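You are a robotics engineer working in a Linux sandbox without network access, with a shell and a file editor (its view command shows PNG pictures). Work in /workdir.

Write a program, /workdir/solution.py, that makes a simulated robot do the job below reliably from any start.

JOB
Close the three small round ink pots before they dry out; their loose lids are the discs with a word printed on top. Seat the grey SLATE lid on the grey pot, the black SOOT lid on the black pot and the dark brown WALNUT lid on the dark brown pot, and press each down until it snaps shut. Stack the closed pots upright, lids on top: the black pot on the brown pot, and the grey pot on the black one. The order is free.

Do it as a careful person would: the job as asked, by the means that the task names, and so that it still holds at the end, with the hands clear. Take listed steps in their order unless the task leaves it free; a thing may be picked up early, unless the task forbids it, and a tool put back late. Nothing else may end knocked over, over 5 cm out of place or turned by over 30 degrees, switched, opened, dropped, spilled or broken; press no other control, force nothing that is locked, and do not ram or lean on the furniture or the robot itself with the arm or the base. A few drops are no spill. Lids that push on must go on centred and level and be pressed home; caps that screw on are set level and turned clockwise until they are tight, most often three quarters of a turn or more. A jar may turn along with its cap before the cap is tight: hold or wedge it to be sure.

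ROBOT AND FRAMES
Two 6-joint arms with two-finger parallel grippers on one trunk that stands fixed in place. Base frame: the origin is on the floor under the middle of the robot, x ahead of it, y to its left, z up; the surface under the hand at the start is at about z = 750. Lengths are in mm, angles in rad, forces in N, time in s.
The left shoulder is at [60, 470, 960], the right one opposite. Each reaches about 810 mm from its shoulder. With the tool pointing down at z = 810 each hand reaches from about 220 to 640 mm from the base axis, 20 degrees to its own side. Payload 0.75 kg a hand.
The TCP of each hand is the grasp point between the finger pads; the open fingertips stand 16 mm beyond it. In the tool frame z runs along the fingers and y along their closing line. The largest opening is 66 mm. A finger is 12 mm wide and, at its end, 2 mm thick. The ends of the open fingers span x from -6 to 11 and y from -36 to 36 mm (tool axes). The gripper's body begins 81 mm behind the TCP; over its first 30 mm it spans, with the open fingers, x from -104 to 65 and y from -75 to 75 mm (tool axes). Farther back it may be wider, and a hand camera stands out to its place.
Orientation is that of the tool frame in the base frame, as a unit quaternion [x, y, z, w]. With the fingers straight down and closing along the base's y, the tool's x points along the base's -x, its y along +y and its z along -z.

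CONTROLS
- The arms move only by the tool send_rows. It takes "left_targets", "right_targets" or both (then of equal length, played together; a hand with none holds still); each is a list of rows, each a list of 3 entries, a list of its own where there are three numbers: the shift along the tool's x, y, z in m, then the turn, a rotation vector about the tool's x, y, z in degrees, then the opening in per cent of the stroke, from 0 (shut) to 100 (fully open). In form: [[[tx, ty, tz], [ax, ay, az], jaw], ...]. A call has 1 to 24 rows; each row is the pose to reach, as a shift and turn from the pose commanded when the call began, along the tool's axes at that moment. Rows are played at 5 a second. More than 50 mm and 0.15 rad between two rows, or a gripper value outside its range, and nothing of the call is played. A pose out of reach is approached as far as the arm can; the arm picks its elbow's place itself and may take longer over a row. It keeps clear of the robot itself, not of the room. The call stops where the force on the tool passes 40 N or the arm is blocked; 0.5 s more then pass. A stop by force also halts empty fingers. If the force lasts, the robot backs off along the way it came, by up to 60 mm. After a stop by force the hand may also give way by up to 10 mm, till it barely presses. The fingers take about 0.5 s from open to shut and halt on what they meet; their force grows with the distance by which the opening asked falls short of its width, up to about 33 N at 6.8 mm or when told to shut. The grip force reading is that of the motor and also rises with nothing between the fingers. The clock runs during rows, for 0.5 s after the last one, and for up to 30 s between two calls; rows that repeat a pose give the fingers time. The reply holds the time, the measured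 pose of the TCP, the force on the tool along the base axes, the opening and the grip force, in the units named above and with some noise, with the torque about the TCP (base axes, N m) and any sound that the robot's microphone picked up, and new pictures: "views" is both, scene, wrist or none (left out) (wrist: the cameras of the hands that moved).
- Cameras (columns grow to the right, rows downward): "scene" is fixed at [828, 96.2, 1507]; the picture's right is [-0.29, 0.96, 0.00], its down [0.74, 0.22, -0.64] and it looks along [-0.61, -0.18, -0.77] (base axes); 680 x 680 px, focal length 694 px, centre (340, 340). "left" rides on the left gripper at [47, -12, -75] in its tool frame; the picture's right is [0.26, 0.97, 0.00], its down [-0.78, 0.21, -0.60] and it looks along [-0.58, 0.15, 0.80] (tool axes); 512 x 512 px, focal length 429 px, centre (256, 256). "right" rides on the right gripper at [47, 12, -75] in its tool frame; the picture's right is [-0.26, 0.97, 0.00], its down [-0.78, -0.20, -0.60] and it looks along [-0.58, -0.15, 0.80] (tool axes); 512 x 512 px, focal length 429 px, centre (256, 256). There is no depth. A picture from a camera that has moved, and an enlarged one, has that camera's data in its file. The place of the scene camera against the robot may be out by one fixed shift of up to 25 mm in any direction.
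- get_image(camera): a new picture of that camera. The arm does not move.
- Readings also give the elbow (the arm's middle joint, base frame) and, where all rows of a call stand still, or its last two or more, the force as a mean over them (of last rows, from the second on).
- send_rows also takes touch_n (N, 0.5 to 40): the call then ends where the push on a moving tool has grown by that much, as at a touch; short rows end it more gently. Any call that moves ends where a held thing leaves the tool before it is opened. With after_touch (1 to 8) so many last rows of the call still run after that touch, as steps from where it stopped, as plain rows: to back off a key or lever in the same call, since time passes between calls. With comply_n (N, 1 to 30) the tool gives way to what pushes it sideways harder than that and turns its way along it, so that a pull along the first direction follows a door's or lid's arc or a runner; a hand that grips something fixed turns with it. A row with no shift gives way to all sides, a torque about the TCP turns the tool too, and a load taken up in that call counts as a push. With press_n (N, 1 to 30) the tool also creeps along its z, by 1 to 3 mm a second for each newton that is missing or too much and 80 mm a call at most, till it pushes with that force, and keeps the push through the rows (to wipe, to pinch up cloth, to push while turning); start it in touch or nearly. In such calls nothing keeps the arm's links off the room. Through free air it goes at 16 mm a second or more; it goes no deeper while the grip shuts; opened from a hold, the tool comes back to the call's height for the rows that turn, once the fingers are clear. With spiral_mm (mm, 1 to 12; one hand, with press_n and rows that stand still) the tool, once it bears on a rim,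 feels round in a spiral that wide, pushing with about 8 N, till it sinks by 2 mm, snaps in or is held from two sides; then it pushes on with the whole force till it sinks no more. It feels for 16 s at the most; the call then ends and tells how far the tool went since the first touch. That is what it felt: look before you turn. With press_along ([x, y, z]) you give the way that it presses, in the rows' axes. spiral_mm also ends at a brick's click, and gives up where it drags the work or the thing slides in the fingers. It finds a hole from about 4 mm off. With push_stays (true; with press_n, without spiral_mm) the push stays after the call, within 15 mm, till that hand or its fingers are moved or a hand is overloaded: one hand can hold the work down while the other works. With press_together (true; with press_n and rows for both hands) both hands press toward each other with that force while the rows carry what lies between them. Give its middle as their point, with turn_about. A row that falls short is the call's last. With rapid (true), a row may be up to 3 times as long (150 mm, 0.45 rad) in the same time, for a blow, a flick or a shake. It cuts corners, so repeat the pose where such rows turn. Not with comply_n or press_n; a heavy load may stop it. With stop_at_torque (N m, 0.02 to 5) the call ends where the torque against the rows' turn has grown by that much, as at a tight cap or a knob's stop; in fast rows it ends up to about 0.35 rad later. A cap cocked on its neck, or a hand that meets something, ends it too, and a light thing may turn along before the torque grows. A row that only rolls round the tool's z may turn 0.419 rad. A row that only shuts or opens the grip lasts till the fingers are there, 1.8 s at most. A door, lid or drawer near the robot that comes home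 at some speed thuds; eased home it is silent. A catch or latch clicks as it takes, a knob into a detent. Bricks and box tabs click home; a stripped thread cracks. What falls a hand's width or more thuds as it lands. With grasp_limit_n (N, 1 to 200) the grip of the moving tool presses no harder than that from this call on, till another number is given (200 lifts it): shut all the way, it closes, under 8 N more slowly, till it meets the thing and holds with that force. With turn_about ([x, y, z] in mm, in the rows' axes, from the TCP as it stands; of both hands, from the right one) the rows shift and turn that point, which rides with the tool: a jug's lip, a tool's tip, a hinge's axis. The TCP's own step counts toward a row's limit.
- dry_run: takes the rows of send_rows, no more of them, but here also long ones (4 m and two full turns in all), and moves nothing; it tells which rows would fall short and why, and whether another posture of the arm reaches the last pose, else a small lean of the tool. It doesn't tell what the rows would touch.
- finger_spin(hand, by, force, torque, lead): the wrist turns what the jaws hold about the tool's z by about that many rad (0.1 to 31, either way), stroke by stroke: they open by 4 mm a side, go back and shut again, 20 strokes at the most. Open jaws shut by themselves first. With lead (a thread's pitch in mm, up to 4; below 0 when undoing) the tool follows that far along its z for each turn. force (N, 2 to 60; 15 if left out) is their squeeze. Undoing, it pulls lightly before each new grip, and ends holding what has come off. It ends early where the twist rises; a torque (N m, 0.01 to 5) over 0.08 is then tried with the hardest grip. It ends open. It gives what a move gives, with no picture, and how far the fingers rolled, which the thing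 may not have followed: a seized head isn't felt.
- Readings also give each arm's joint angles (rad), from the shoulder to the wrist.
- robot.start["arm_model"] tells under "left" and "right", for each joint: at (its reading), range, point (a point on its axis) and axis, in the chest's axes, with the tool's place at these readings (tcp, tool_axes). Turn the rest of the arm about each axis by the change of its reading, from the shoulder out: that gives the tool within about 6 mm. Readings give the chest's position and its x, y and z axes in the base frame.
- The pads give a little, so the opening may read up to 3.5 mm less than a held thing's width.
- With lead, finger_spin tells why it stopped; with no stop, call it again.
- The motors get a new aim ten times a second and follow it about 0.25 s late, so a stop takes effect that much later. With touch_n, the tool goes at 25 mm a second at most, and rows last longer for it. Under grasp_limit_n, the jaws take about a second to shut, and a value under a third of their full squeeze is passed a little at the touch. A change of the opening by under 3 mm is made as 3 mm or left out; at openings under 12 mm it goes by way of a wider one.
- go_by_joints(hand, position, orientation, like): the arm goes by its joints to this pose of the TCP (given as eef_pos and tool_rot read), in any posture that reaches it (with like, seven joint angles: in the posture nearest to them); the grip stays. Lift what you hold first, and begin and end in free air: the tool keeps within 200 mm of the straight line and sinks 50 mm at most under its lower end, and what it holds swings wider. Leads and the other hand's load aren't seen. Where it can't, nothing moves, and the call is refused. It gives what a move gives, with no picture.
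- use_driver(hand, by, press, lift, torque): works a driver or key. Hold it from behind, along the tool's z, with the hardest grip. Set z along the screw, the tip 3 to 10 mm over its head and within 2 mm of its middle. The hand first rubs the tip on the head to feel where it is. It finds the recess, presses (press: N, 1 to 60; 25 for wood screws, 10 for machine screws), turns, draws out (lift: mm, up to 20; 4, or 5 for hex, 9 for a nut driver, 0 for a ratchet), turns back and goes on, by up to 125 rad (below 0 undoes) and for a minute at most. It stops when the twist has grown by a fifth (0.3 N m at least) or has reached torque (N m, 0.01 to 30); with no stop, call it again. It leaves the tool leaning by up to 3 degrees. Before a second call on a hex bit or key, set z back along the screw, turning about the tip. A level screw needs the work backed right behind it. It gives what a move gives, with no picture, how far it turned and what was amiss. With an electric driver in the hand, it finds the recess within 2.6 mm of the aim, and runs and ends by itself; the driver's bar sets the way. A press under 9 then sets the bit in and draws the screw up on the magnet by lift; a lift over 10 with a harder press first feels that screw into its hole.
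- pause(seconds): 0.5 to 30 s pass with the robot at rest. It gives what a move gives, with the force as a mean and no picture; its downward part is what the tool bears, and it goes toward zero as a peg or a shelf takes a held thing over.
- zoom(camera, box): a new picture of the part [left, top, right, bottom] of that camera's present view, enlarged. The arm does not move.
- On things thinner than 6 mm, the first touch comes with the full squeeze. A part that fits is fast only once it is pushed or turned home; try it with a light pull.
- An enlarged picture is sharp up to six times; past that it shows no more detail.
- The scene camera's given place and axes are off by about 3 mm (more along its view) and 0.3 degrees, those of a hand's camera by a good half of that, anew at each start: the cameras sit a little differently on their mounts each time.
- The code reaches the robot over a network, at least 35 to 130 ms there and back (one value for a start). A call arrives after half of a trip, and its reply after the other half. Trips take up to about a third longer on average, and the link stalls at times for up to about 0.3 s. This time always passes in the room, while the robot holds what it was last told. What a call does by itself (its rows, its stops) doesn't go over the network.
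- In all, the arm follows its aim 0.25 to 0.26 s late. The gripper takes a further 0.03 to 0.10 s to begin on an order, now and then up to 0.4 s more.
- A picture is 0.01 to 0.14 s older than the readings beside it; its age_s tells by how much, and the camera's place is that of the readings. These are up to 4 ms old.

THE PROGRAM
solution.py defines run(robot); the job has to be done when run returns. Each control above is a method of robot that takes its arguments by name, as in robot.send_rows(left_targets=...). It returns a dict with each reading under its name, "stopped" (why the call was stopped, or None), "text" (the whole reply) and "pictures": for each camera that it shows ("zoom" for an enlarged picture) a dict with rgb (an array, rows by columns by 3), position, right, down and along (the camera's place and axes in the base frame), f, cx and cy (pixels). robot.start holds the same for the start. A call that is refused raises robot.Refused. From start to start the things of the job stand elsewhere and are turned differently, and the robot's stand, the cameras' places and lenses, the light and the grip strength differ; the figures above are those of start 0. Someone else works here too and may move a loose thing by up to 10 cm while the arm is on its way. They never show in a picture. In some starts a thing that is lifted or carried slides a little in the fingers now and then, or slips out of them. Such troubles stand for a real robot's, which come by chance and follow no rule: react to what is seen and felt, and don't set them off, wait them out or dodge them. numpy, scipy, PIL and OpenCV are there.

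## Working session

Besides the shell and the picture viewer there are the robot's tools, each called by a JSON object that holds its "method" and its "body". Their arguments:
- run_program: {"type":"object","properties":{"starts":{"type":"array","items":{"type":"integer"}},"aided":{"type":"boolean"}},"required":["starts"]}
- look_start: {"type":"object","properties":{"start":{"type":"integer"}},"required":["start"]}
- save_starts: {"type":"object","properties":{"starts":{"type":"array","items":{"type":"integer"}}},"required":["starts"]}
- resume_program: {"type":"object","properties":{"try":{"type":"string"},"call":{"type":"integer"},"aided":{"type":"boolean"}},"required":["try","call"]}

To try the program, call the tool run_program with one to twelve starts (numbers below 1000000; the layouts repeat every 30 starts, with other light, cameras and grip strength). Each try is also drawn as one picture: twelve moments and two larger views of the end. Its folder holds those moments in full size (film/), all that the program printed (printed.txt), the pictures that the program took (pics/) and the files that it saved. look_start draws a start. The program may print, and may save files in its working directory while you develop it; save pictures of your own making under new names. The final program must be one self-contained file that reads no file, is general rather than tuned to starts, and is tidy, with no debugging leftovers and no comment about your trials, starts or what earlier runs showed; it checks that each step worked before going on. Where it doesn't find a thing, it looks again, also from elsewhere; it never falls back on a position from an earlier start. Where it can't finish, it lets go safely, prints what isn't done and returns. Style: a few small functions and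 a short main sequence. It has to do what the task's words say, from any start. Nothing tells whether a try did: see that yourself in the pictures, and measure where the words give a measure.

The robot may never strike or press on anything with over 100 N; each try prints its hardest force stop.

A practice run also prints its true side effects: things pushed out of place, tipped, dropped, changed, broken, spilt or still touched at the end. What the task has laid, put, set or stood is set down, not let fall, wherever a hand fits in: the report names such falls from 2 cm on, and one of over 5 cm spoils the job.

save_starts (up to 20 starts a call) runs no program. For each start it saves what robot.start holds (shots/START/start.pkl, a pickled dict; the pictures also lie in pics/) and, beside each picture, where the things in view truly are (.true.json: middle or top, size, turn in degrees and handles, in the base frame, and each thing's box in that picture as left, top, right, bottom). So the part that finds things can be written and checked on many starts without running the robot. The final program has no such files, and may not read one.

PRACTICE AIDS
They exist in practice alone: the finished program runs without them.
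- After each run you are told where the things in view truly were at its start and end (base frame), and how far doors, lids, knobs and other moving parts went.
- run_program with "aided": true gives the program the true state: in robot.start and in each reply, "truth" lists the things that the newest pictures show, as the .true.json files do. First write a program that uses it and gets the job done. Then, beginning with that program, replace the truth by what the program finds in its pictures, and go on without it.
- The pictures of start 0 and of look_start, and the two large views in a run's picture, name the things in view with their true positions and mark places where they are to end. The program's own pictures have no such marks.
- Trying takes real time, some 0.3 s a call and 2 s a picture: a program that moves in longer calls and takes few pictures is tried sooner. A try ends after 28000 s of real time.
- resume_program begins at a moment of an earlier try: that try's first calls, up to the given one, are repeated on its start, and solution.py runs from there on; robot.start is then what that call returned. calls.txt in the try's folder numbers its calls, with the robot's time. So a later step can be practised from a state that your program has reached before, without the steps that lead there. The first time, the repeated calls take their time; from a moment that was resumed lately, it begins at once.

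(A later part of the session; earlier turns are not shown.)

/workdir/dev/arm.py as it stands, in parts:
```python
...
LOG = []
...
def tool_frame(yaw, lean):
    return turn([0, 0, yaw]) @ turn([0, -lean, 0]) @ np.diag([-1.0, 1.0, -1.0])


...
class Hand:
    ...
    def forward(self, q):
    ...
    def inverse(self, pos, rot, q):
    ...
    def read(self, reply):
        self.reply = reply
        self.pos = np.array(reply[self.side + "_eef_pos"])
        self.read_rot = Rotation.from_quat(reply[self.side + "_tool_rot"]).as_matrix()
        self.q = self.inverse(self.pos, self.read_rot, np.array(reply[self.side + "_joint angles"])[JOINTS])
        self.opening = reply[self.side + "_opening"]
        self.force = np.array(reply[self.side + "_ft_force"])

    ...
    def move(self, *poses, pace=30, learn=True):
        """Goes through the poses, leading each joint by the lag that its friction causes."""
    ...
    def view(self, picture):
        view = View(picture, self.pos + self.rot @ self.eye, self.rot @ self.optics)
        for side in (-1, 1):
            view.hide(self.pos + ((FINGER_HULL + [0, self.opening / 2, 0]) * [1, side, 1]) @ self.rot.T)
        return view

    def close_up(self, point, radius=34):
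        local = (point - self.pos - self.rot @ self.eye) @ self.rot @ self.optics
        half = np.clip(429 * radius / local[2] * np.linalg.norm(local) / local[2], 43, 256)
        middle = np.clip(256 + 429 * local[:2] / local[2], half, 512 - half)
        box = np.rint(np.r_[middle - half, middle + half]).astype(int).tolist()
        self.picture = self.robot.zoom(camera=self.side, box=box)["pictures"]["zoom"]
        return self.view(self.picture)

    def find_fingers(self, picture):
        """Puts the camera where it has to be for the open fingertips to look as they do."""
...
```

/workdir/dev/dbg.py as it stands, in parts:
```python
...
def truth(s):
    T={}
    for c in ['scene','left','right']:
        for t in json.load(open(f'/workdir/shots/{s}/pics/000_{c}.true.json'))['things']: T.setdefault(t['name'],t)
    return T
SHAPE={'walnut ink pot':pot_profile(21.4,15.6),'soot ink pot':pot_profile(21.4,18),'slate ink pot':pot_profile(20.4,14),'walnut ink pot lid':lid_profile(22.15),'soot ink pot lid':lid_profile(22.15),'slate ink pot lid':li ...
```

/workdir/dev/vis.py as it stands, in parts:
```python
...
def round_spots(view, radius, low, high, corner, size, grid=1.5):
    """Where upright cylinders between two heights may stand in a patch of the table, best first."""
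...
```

```bash
cd /workdir; cat runs/005_start2/log.txt | cut -c1-220 | head -120; ls runs/005_start2 runs/005_start2/film; cat shots/0/pics/000_scene.true.json | head -c 3000
```

```text
fingers left [ 46.57 -13.07 -76.26] 0.89
fingers right [ 47.66  11.81 -74.41] 0.87
move right 3.4 to [ 330. -470.  950.] err [-0.8  2.3 -0.7] dq [-903. -495.  881.   -0. -396. -905.] lag [  1.  14.   3. -17.  -2.  10.] F [1.9 0.6 6.1]
===== walnut 6.51 (0, 0, 0)
move left 6.5 to [357.58 142.66 812.49] err [-0.48 -0.56  0.61] dq [ -55.  263.  442.   -2. -830. -886.] lag [-4. 13.  8.  3. -6. -5.] F [ 2.1 -3.3  6.1]
  see walnut ink pot lid [361.28 141.94 748.81] [ 0.71 -1.89] 0.65 1.0 sd [0.08 0.05 0.17 0.39 0.34]
move left 8.2 to [361.94 139.97 781.59] err [-0.04  0.83  0.01] dq [  1.  94. -41. -19. -21.  12.] lag [ -0.  12.  -5.  -6. -12.   9.] F [-10.1  11.1   5.6]
  see walnut ink pot lid [361.61 140.41 748.97] [0.27 0.08] 0.66 1.0 sd [0.06 0.05 0.13 0.31 0.27]
move left 10.3 to [362.47 139.68 770.72] err [ 0.23 -1.08  0.18] dq [ -1.  26.  -1.   4. -28.   0.] lag [-2. 13. -6.  1. -6.  2.] F [-9.3  8.7  5.3]
  see walnut ink pot lid [361.56 140.35 748.75] [-0.05  0.15] 0.69 1.0 sd [0.06 0.05 0.11 0.29 0.25]
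move left 11.8 to [362.55 139.29 766.54] err [ 1.65 -1.19  0.86] dq [-0. 10.  0. -1. -7. -1.] lag [-3. 14. -3. -0. -1. -1.] F [-4.3  3.2  5.7]
  see walnut ink pot lid [361.47 140.44 748.52] [-0.05 -0.07] 0.69 1.0 sd [0.06 0.05 0.11 0.28 0.25]
  miss [ 1.74 -1.2   1.1 ]
move left 13.4 to [362.46 139.3  766.3 ] err [-0.36  0.7  -0.5 ] dq [ 0.  1.  2.  3.  5. -0.] lag [-1. 14.  6.  0.  4.  5.] F [-2.7  2.7  1.1]
  see walnut ink pot lid [361.49 140.29 748.61] [-0.06  0.01] 0.68 1.0 sd [0.06 0.05 0.11 0.27 0.24]
  miss [-0.38  0.82 -0.59]
grip 42.6 33.2 ([361.0, 141.0, 754.0], 0, [750.0, 757.0]) before [ 2.55 -0.26 17.01] [ -6.36  -0.05 -56.94]
move left 16.8 to [362.2 140.9 800.8] err [-1.   1.9 -1.8] dq [ -0. -78.  -5.   3.  80.  -4.] lag [ -2. -27.  -8.   4.   1.  -7.] F [-1.4  1.1 -9.5]
held [ 2.25  0.08 16.85] [ -6.07  -0.2  -56.97] 0.78 0.73 42.6 ([360.0, 143.0, 787.0], 0, [783.0, 791.0])
move left 18.9 to [463.67  99.21 802.59] err [-0.27  0.59 -1.09] dq [ -87.  295. -578.   10.  282.   -4.] lag [ -1.  14. -14.  -2.   6.   8.] F [-18.6  16.5   1.5]
  held [ 2.25  0.1  16.77] [ -6.32  -0.01 -56.95] 0.81 0.34
  see walnut ink pot [489.68  76.6  750.21] [ 0.19 -0.25] 0.81 0.25 sd [0.7  0.56 0.86 0.59 0.73]
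move left 20.8 to [490.17  76.05 792.99] err [ 1.63  0.65 -1.19] dq [   1.  166. -297.   -6.  137.   -3.] lag [-1.  4.  3. -0. -6.  0.] F [-23.2  21.2   2. ]
  held [ 2.34  0.02 16.68] [ -6.23  -0.23 -56.96] 0.77 0.74
  see walnut ink pot [490.97  76.51 747.44] [-0.16 -0.04] 0.57 0.38 sd [0.1  0.08 0.45 0.23 0.22]
move left 22.6 to [491.28  76.19 783.04] err [ 0.12 -0.09  2.66] dq [  1.   8.  15.  -0. -28.   5.] lag [ 3.  7.  8. -2. -7.  3.] F [-2.5  2.7  4.4]
  held [ 2.38  0.01 16.62] [ -6.32  -0.16 -56.95] 0.75 0.73
  see walnut ink pot [490.73  76.44 747.26] [-0.19 -0.02] 0.56 0.3 sd [0.12 0.09 0.48 0.24 0.24]
  miss [ 0.32 -0.04  2.84] ([490.0, 76.0, 774.0], 1, [770.0, 777.0]) ([489.0, 76.0, 758.0], 0, [750.0, 766.0])
move left 24.2 to [491.05  76.11 779.86] err [-0.05 -0.11  1.14] dq [  1.   8.   5.  -2. -13.  -4.] lag [  2.   6.  15.   1. -16.  -5.] F [1.8 0.3 5.1]
z 0 [-0.08 -0.07 16.75] ([489.0, 75.0, 769.0], 1, [765.0, 773.0]) ([489.0, 76.0, 758.0], 0, [750.0, 766.0])
move left 25.5 to [491.05  76.11 777.86] err [-0.15 -0.21  0.84] dq [ -1.   2.   8.   1. -13.  -5.] lag [  2.   5.  15.  -0. -15.  -3.] F [ 0.7 -0.8  5.5]
z -2 [-0.18 -0.16 14.45] ([489.0, 75.0, 766.0], 1, [763.0, 770.0]) ([489.0, 75.0, 758.0], 0, [750.0, 766.0])
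move left 26.7 to [491.05  76.11 775.86] err [ 0.45 -0.81  1.84] dq [ -1.   1.   8.   1. -12.  -3.] lag [ -2.   7.  15.  -1. -12.   1.] F [ 2.2 -3.   6.2]
z -4 [ 0.47 -0.82 13.44] ([490.0, 75.0, 766.0], 0, [762.0, 769.0]) ([490.0, 75.0, 758.0], 0, [750.0, 766.0])
move left 27.9 to [491.05  76.11 773.86] err [ 0.75 -0.91  3.64] dq [-1.  3.  7.  1. -9.  1.] lag [ -2.   8.  18.  -1. -17.   3.] F [ 0.9 -2.4  8.2]
z -6 [ 0.77 -0.92 13.24] ([490.0, 75.0, 765.0], 0, [762.0, 769.0]) ([490.0, 75.0, 758.0], 0, [750.0, 766.0])
move left 29.1 to [491.05  76.11 771.86] err [ 0.85 -1.01  5.64] dq [ -0.   5.  11.   1. -14.  -0.] lag [ -2.  14.  15.  -2. -16.   2.] F [-3.9  3.   9.4]
z -8 [ 0.89 -1.06 13.24] ([490.0, 75.0, 765.0], 0, [762.0, 769.0]) ([490.0, 75.0, 758.0], 0, [750.0, 766.0])
  held [ 2.29  0.04 16.76] [ -6.06  -0.04 -56.97] 0.74 0.73
  see walnut ink pot [489.38  78.79 747.23] [ 0.03 -0.02] 0.18 0.38 sd [0.16 0.08 0.52 0.27 0.26]
press 5 [ 0.67 -0.82 13.04] [-2.7  2.2  9.6] ([490.0, 75.0, 765.0], 0, [762.0, 769.0]) ([490.0, 75.0, 758.0], 0, [750.0, 766.0])
TEXT ['heard: snap']
press 10 [-0.13  0.02 11.95] [ 0.8 -1.  12.6] ([489.0, 76.0, 764.0], 0, [761.0, 768.0]) ([489.0, 76.0, 758.0], 0, [750.0, 766.0])
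press 15 [-0.6   0.41 11.75] [12.  -9.7 19.3] ([489.0, 76.0, 764.0], 0, [761.0, 768.0]) ([489.0, 76.0, 758.0], 0, [750.0, 766.0])
press 20 [-1.74  1.29 10.55] [12.3 -9.5 23. ] ([488.0, 76.0, 764.0], 0, [760.0, 768.0]) ([488.0, 76.0, 758.0], 0, [750.0, 766.0])
press 25 [-3.39  2.68  8.86] [ 16.8 -14.6  25.2] ([487.0, 77.0, 764.0], 0, [760.0, 768.0]) ([487.0, 77.0, 758.0], 0, [750.0, 766.0])
press 30 [-5.27  4.35  6.66] [ 9.1 -9.1 28.6] ([485.0, 79.0, 764.0], 1, [761.0, 768.0]) ([485.0, 79.0, 758.0], 0, [750.0, 766.0])
  held [ 2.62  1.12 16.02] [ -6.05  -0.09 -56.98] 0.29 0.73
  see walnut ink pot [487.91  79.11 751.33] [ 0.05 -0.03] 0.64 0.25 sd [0.4  0.24 0.44 0.28 0.28]
move left 38.9 to [486.2  80.3 770.9] err [-0.8  0.1  0. ] dq [0. 0. 0. 0. 0. 0.] lag [-0. 12.  8. -2. -0.  0.] F [-0.4  0.9  6.7]
move left 44.1 to [482.17  83.86 811.17] err [ 1.03 -0.66 -5.47] dq [   3. -110.   80.  -12.   -3.    5.] lag [  5. -45.  24.  -5.  -9.   4.] F [ 20.8 -18.3  -6.8]
end ([485.0, 80.0, 764.0], 0, [761.0, 768.0]) ([485.0, 80.0, 758.0], 0, [750.0, 766.0])
move left 49.8 to [330. 470. 950.] err [-2.3 -1.1  1. ] dq [ -734. -1111.  1206.    -7.     2.     9.] lag [  2. -16.   3. -16.   5.  11.] F [14.1 -1.6 -1.2]
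===== soot 23.59 (0, 0, 0)
move right 54.6 to [348.93 -17.33 810.02] err [ 1.07 -0.67  0.38] dq [1006.  816. -567.  -17. -661.   12.] lag [ 4. 13.  7.  3. -9. -3.] F [0.9 0.6 5.7]
  see soot ink pot lid [359.79  -0.71 748.89] [-0.79  2.75] 0.69 1.0 sd [0.09 0.11 0.16 0.21 0.21]
move right 56.4 to [354.34  -4.98 782.2 ] err [-0.34 -0.12 -0.6 ] dq [ 21. 102. -91. -82.  19.  62.] lag [ 2. 11. -5.  6. -0. -0.] F [ -9.7 -17.    4.3]
  see soot ink pot lid [359.56   2.09 749.69] [-0.11 -0.26] 0.63 1.0 sd [0.1  0.1  0.13 0.2  0.18]
move right 57.8 to [357.26  -1.55 772.1 ] err [-1.16  0.45 -0.4 ] dq [ -4.  29. -17.   9. -21.  -3.] lag [ -2.  10.  -5.   7. -11.   1.] F [ -9.9 -14.8   6.1]
  see soot ink pot lid [359.98   2.09 749.48] [ 0.05 -0.09] 0.65 1.0 sd [0.1  0.09 0.11 0.19 0.16]
move right 59.4 to [358.62  -0.1  768.26] err [0.18 1.3  1.54] dq [-4. 12. -9.  7. -6.  0.] lag [ -3.  11.   1.  11. -16.  -6.] F [-10.7 -15.3   5.2]
  see soot ink pot lid [359.84   1.84 749.56] [-0.15 -0.09] 0.67 1.0 sd [0.08 0.09 0.1  0.18 0.16]
  miss [0.39 1.55 1.46]
move right 60.8 to [358.41  -0.35 768.34] err [1.79 1.35 0.76] dq [ -1.  -2.  10.   0. -10.  -0.] lag [ -1. -25.  10.   3.  -9.   7.] F [ 8.8 16.4 -6.7]
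  see soot ink pot lid [360.07   1.75 749.48] [-0.04 -0.07] 0.66 1.0 sd [0.08 0.09 0.1  0.18 0.16]
  miss [1.52 1.42 0.84]
move right 62.3 to [358.68  -0.42 768.26] err [0.62 0.12 0.34] dq [ 2. -1.  4. -4.  5.  9.] lag [  3. -26.  12.   5.  -2.   1.] F [ 8.7 14.2 -7.2]
  see soot ink pot lid [359.94   1.74 749.65] [0.03 0.1 ] 0.65 1.0 sd [0.08 0.09 0.1  0.17 0.16]
  miss [0.72 0.08 0.16]
grip 42.6 33.3 ([359.0, -1.0, 754.0], 0, [750.0, 757.0]) before [ 5.69  0.55 18.19] [-23.01   0.05 -52.47]
move right 65.5 to [357.8  -1.  803.6] err [-2.4 -2.1 -5.2] dq [ -0. -72.  -1.  10.  69. -18.] lag [  2. -32.  -3.   3.  -6.  -6.] F [ 0.4 -0.8 -9.9]
held [ 5.53 -0.21 18.  ] [-23.27   0.25 -52.36] 0.85 0.77 42.6 ([356.0, -3.0, 783.0], 1, [779.0, 787.0])
move right 67.6 to [466.85 -21.23 806.7 ] err [-0.85  0.73 -1.3 ] dq [-174.  140. -300.   13.  139.  -32.] lag [ -2.   6.   3.  -1. -11.   5.] F [-15.6 -17.6   2.9]
  held [ 5.54 -0.2  18.  ] [-23.2    0.26 -52.39] 0.84 0.72
runs/005_start2:
calls.txt
data.pkl
film
film.png
log.txt
looks.png
pics
printed.txt
solution.py

runs/005_start2/film:
00_0s.png
01_6s.png
02_12s.png
03_23s.png
04_28s.png
05_33s.png
06_39s.png
07_44s.png
08_50s.png
09_62s.png
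10_68s.png
11_68s.png
{"time_s": 0.0, "things": [{"name": "walnut ink pot", "centre": [376.0, 216.0, 758.0], "size": [43.0, 43.0, 16.0], "yaw": 160.0, "tilt": 0, "foot_top_z": [750.0, 766.0], "box": [527, 460, 565, 495]}, {"name": "soot ink pot", "centre": [478.0, 7.0, 759.0], "size": [43.0, 43.0, 18.0], "yaw": -116.0, "tilt": 0, "foot_top_z": [750.0, 768.0], "box": [335, 488, 372, 526]}, {"name": "slate ink pot", "centre": [506.0, -257.0, 757.0], "size": [41.0, 41.0, 14.0], "yaw": -66.0, "tilt": 0, "foot_top_z": [750.0, 764.0], "box": [118, 455, 153, 488]}, {"name": "walnut ink pot lid", "centre": [360.0, 140.0, 753.0], "size": [44.0, 44.0, 7.0], "yaw": -90.0, "tilt": 0, "foot_top_z": [750.0, 757.0], "box": [466, 435, 503, 468]}, {"name": "soot ink pot lid", "centre": [360.0, 0.0, 753.0], "size": [44.0, 44.0, 7.0], "yaw": -90.0, "tilt": 0, "foot_top_z": [750.0, 757.0], "box": [356, 408, 391, 440]}, {"name": "slate ink pot lid", "centre": [360.0, -140.0, 753.0], "size": [42.0, 42.0, 7.0], "yaw": -90.0, "tilt": 0, "foot_top_z": [750.0, 757.0], "box": [253, 384, 286, 413]}, {"name": "washi tape roll", "centre": [410.0, -260.0, 757.0], "size": [40.0, 40.0, 15.0], "yaw": -90.0, "tilt": 0, "foot_top_z": [750.0, 765.0], "box": [151, 390, 184, 422]}, {"name": "journal card", "centre": [635.0, 79.0, 766.0], "size": [150.0, 136.0, 1.0], "yaw": 114.0, "tilt": 179, "foot_top_z": [765.0, 767.0], "handles": [[590.0, 132.0, 765.0]], "box": [431, 613, 451, 654]}, {"name": "red album page", "centre": [644.0, 63.0, 766.0], "handles": [[569.0, 109.0, 766.0]], "moves": "turns", "axis": [-0.91, -0.41, 0.0], "pivot": [675.0, -10.0, 779.0], "now": 180.5, "shut_open": [0.0, 180.0], "box": [279, 577, 445, 680]}, {"name": "album cover", "centre": [642.0, 63.0, 756.0], "handles": [[569.0, 109.0,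 757.0]], "moves": "turns", "axis": [-0.91, -0.41, 0.0], "pivot": [675.0, -10.0, 779.0], "now": 180.5, "shut_open": [0.0, 180.0]}, {"name": "album tie", "centre": [643.0, 181.0, 752.0], "corners": [[732.0, 220.0, 751.0], [732.0, 220.0, 751.0], [580.0, 145.0, 752.0], [585.0, 122.0, 756.0]], "top_z": 756.0, "box": [449, 627, 483, 680]}, {"name": "chipboard card", "centre": [595.0, 295.0, 750.0], "size": [105.0, 74.0, 1.0], "yaw": -87.0, "tilt": 0, "foot_top_z": [750.0, 751.0], "box": [549, 640, 659, 680]}, {"name": "album tie", "centre": [662.0, 173.0, 752.0], "corners": [[754.0, 203.0, 751.0], [754.0, 203.0, 751.0], [590.0, 139.0, 752.0], [592.0, 125.0, 756.0]], "top_z": 756.0, "box": [450, 640, 469, 680]}, {"name": "album tie", "centre": [659.0, -207.0, 753.0], "corners": [[709.0, -206.0, 753.0], [713.0, -165.0, 755.0], [593.0, -172.0, 753.0], [619.0, -218.0, 753.0]], "top_z": 755.0, "box": [84, 557, 169, 620]}, {"name": "striped album page", "centre": [710.0, -83.0, 782.0], "handles": [[693.0, -168.0, 782.0]], "moves": "turns", "axis": [-0.91, -0.41, 0.0], "pivot": [675.0, -10.0, 779.0], "now": -0.0, "shut_open": [0.0, 180.0], "box": [119, 591, 277, 680]}, {"name": "album tie", "centre": [678.0, -230.0
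```

View /workdir/start0/pics/000_scene.png

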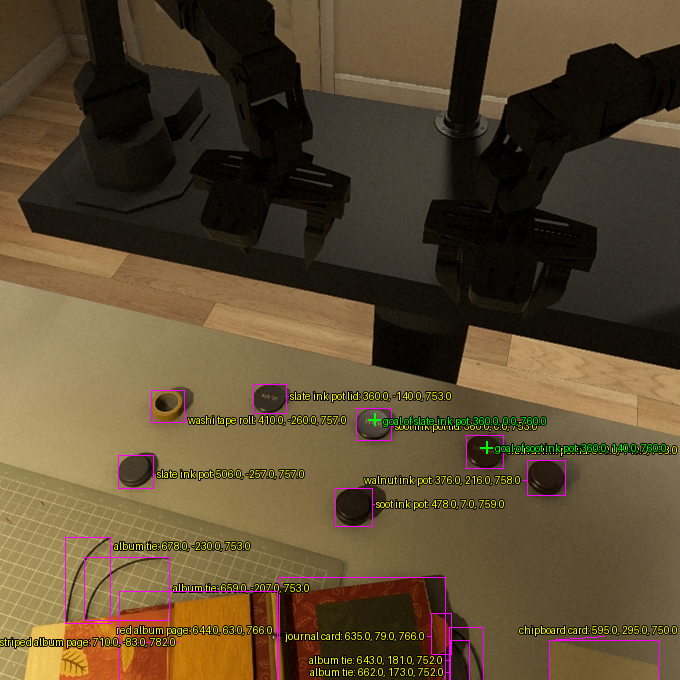

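```bash
cd /workdir/dev; cat > c1.py <<'E'
from arm import *
from dbg import *
class R: pass
r=R(); r.start=pickle.load(open('/workdir/shots/0/start.pkl','rb'))
print(np.array(r.start['arm_model']['left']['range']))
for s in range(30):
    r.start=pickle.load(open(f'/workdir/shots/{s}/start.pkl','rb')); T=truth(s)
    H=[Hand(r,x) for x in('left','right')]
    out=[]
    for n in SHAPE:
        if n in T: out.append('%s %3d/%3d'%(n[:2]+('L' if 'lid' in n else 'P'),*[np.linalg.norm(np.array(T[n]['centre'][:2])-h.pivots[0][:2]) for h in H]))
    print(s,' '.join(out),[T[n]['yaw'] for n in SHAPE if 'lid' in n and n in T],H[0].pivots[0][:2].round(), r.start['chest position'])
h=H[0]
for p,yaw,lean in [((220,150,1000),0,0),((250,150,1050),0,-.2),((250,150,1000),-.26,-.2),((280,150,980),-.26,-.35),((280,150,980),-.6,-.35),((200,150,1050),-.26,0)]:
    q=h.inverse(np.array(p,float),tool_frame(yaw,lean),h.q); print(p,yaw,lean,q,h.forward(q)[0])
E
python3 c1.py
```

```text
[[-3.05  3.05]
 [-1.82  1.22]
 [ 0.    0.  ]
 [ 0.03  3.11]
 [-3.05  3.05]
 [-1.83  2.2 ]
 [-3.05  3.05]]
0 waP 405/755 soP 623/634 slP 852/494 waL 445/679 soL 557/557 slL 679/445 [-90.0, -90.0, -90.0] [ 60. 470.] [0.1, 0.0, 960.1]
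1 waP 530/696 soP 564/576 slP 747/465 waL 455/613 soL 577/488 slL 705/375 [-90.0, -90.0, -90.0] [ 60. 470.] [-0.1, 0.1, 959.9]
2 waP 582/694 soP 634/640 slP 776/482 waL 446/679 soL 557/557 slL 679/446 [-90.0, -90.0, -90.0] [ 60. 470.] [-0.2, 0.1, 959.9]
3 waP 645/569 soP 533/557 slP 865/452 waL 484/635 soL 600/516 slL 725/410 [-90.0, -90.0, -90.0] [ 60. 470.] [-0.1, 0.1, 959.9]
4 waP 396/747 soP 519/611 slP 696/527 waL 414/659 soL 532/532 slL 659/413 [-90.0, -90.0, -90.0] [ 60. 470.] [-0.1, 0.2, 960.1]
5 waP 521/731 soP 609/589 slP 775/523 waL 484/635 soL 600/516 slL 725/410 [-90.0, -90.0, -90.0] [ 60. 470.] [-0.0, 0.1, 960.0]
6 waP 538/670 soP 604/572 slP 719/433 waL 454/613 soL 576/488 slL 705/375 [-90.0, -90.0, -90.0] [ 60. 470.] [0.1, 0.0, 960.1]
7 waP 599/784 soP 612/652 slP 699/510 waL 516/660 soL 626/546 slL 747/448 [-90.0, -90.0, -90.0] [ 60. 470.] [-0.1, 0.0, 960.0]
8 waP 611/633 soP 674/570 slP 853/501 waL 484/635 soL 600/516 slL 724/410 [-90.0, -90.0, -90.0] [ 60. 470.] [-0.1, -0.1, 960.0]
9 waP 549/590 soP 686/548 slP 805/339 waL 484/635 soL 600/516 slL 724/410 [-90.0, -90.0, -90.0] [ 60. 470.] [0.0, -0.0, 960.0]
10 waP 384/731 soP 645/603 slP 728/575 waL 446/679 soL 557/557 slL 679/445 [-90.0, -90.0, -90.0] [ 60. 470.] [0.0, 0.1, 960.1]
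11 waP 575/649 soP 634/581 slP 894/447 waL 483/635 soL 600/516 slL 724/410 [-90.0, -90.0, -90.0] [ 60. 470.] [0.2, -0.1, 960.0]
12 waP 592/767 soP 632/519 slP 828/572 waL 481/703 soL 586/585 slL 703/480 [-90.0, -90.0, -90.0] [ 60. 470.] [0.1, 0.1, 960.0]
13 waP 648/652 soP 692/510 slP 760/593 waL 516/660 soL 626/546 slL 747/448 [-90.0, -90.0, -90.0] [ 60. 470.] [-0.0, 0.1, 960.1]
14 waP 508/635 soP 651/623 slP 721/491 waL 445/679 soL 557/557 slL 679/445 [-90.0, -90.0, -90.0] [ 60. 470.] [0.1, -0.0, 960.0]
15 waP 434/762 soP 678/591 slP 870/466 waL 484/635 soL 600/516 slL 725/410 [-90.0, -90.0, -90.0] [ 60. 470.] [0.1, 0.1, 960.1]
16 waP 546/724 soP 678/536 slP 778/453 waL 524/591 soL 644/476 slL 770/378 [-90.0, -90.0, -90.0] [ 60. 470.] [-0.1, 0.0, 959.9]
17 waP 409/670 soP 611/573 slP 833/452 waL 454/613 soL 577/488 slL 705/375 [-90.0, -90.0, -90.0] [ 60. 470.] [-0.0, 0.1, 959.9]
18 waP 497/743 soP 708/451 slP 966/477 waL 554/618 soL 668/509 slL 791/418 [-90.0, -90.0, -90.0] [ 60. 470.] [-0.0, -0.0, 959.9]
19 waP 505/737 soP 694/601 slP 790/432 waL 484/635 soL 600/516 slL 725/410 [-90.0, -90.0, -90.0] [ 60. 470.] [-0.1, 0.0, 959.9]
20 waP 538/632 soP 612/554 slP 737/424 waL 497/567 soL 622/446 slL 752/339 [-90.0, -90.0, -90.0] [ 60. 470.] [-0.1, 0.2, 959.9]
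21 waP 509/644 soP 697/539 slP 782/464 waL 454/613 soL 576/488 slL 705/375 [-90.0, -90.0, -90.0] [ 60. 470.] [0.0, -0.0, 960.1]
22 waP 504/757 soP 567/674 slP 772/548 waL 445/679 soL 557/557 slL 679/445 [-90.0, -90.0, -90.0] [ 60. 470.] [0.0, -0.0, 960.0]
23 waP 561/672 soP 755/483 slP 666/493 waL 484/635 soL 600/516 slL 725/410 [-90.0, -90.0, -90.0] [ 60. 470.] [-0.0, 0.1, 960.0]
24 waP 537/671 soP 679/586 slP 847/502 waL 484/635 soL 600/516 slL 725/410 [-90.0, -90.0, -90.0] [ 60. 470.] [0.1, 0.1, 960.0]
25 waP 513/674 soP 774/530 slP 849/447 waL 524/591 soL 644/476 slL 770/378 [-90.0, -90.0, -90.0] [ 60. 470.] [0.0, -0.1, 959.9]
26 waP 565/753 soP 710/558 slP 805/482 waL 524/591 soL 644/476 slL 770/378 [-90.0, -90.0, -90.0] [ 60. 470.] [-0.2, -0.2, 960.1]
27 waP 418/754 soP 541/660 slP 738/494 waL 454/613 soL 577/488 slL 705/375 [-90.0, -90.0, -90.0] [ 60. 470.] [-0.0, 0.1, 960.0]
28 waP 663/637 soP 710/586 slP 793/501 waL 516/660 soL 627/546 slL 747/448 [-90.0, -90.0, -90.0] [ 60. 470.] [-0.1, 0.2, 959.9]
29 waP 503/721 soP 593/536 slP 807/463 waL 454/613 soL 577/488 slL 705/375 [-90.0, -90.0, -90.0] [ 60. 470.] [0.1, 0.1, 960.0]
(220, 150, 1000) 0 0 [1.11 0.01 1.76 0.   1.37 1.11] [ 220.  150. 1000.]
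(250, 150, 1050) 0 -0.2 [0.95 0.12 1.47 0.16 1.67 0.95] [ 250.  150. 1050.]
(250, 150, 1000) -0.26 -0.2 [0.97 0.16 1.58 0.13 1.55 0.69] [ 250.  150. 1000.]
(280, 150, 980) -0.26 -0.35 [0.87 0.31 1.46 0.2  1.66 0.6 ] [280. 150. 980.]
(280, 150, 980) -0.6 -0.35 [0.91 0.35 1.41 0.11 1.72 0.31] [280. 150. 980.]
(200, 150, 1050) -0.26 0 [ 1.16 -0.03  1.64  0.    1.53  0.9 ] [ 200.  150. 1050.]
```

```bash
cd /workdir/dev; df -h /workdir | tail -1; cat > exp2.py <<'E'
from arm import *
import pickle
def record(h,D,kind,pic,**k):
    D.append(dict(kind=kind,pic=pic,side=h.side,pos=h.pos,rot=h.read_rot,eye=h.eye,optics=h.optics,opening=h.opening,**k))
def main(robot):
    T={t['name']:t for t in robot.start['truth']}
    H={s:Hand(robot,s) for s in ('left','right')}; D=[]
    try:
        for s,h in H.items():
            h.find_fingers(robot.start['pictures'][s])
        for s,h in H.items():
            h.move((np.array([235.,150*h.sign,1000]),tool_frame(-.26*h.sign,-.25)))
        for s,h in H.items():
            r=robot.get_image(camera=s); p=r['pictures'][s]; h.read(r); record(h,D,'far',p)
            for t in r['truth']: T.setdefault(t['name'],t)
            v=h.view(p)
            for votes,at in round_spots(v,21.5,750,760,(220,-480+330*(s=='left')),(440,630))[:8]:
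                h.close_up(at+[0,0,8],40); record(h,D,'farzoom',h.picture,at=at,votes=votes)
        for s,h in H.items():
            back=(h.pos,h.rot)
            for n in (['walnut ink pot','walnut ink pot lid','soot ink pot lid'] if s=='left' else ['soot ink pot','slate ink pot','slate ink pot lid']):
                if n not in T: continue
                c=np.r_[T[n]['centre'][:2],750.]; d=c[:2]-h.pivots[0][:2]; R=tool_frame(np.arctan2(d[1],d[0]),0)
                h.move((c+R@[97,-12*h.sign-20*h.sign,-110],R),pace=40)
                r=robot.get_image(camera=s); p=r['pictures'][s]; h.read(r); record(h,D,'near',p,name=n)
                sp=round_spots(h.view(p),21.5,750,760,c[:2]-35,(70,70))
                at=sp[0][1] if sp else c
                h.close_up(at+[0,0,8]); record(h,D,'nearzoom',h.picture,name=n,at=at)
            h.move((np.array([330.,400*h.sign,950]),tool_frame(0,0)),pace=45)
    finally:
        open('log.txt','w').write('\n'.join(LOG)); pickle.dump((T,D),open('data.pkl','wb'))
E
cat > ../solution.py <<'E'
import sys
sys.path.insert(0,'/workdir/dev')
import exp2
def run(robot):
    exp2.main(robot)
E
sed -i 's/h.move((c+R@\[97,-12\*h.sign-20\*h.sign,-110\],R),pace=40)/h.move((c+R@[97,-25*h.sign,-110],R),pace=40)/' exp2.py; grep -n "R@" exp2.py
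```

```text
/dev/vda        252G  1.8G   80G   3% /
24:                h.move((c+R@[97,-25*h.sign,-110],R),pace=40)
```

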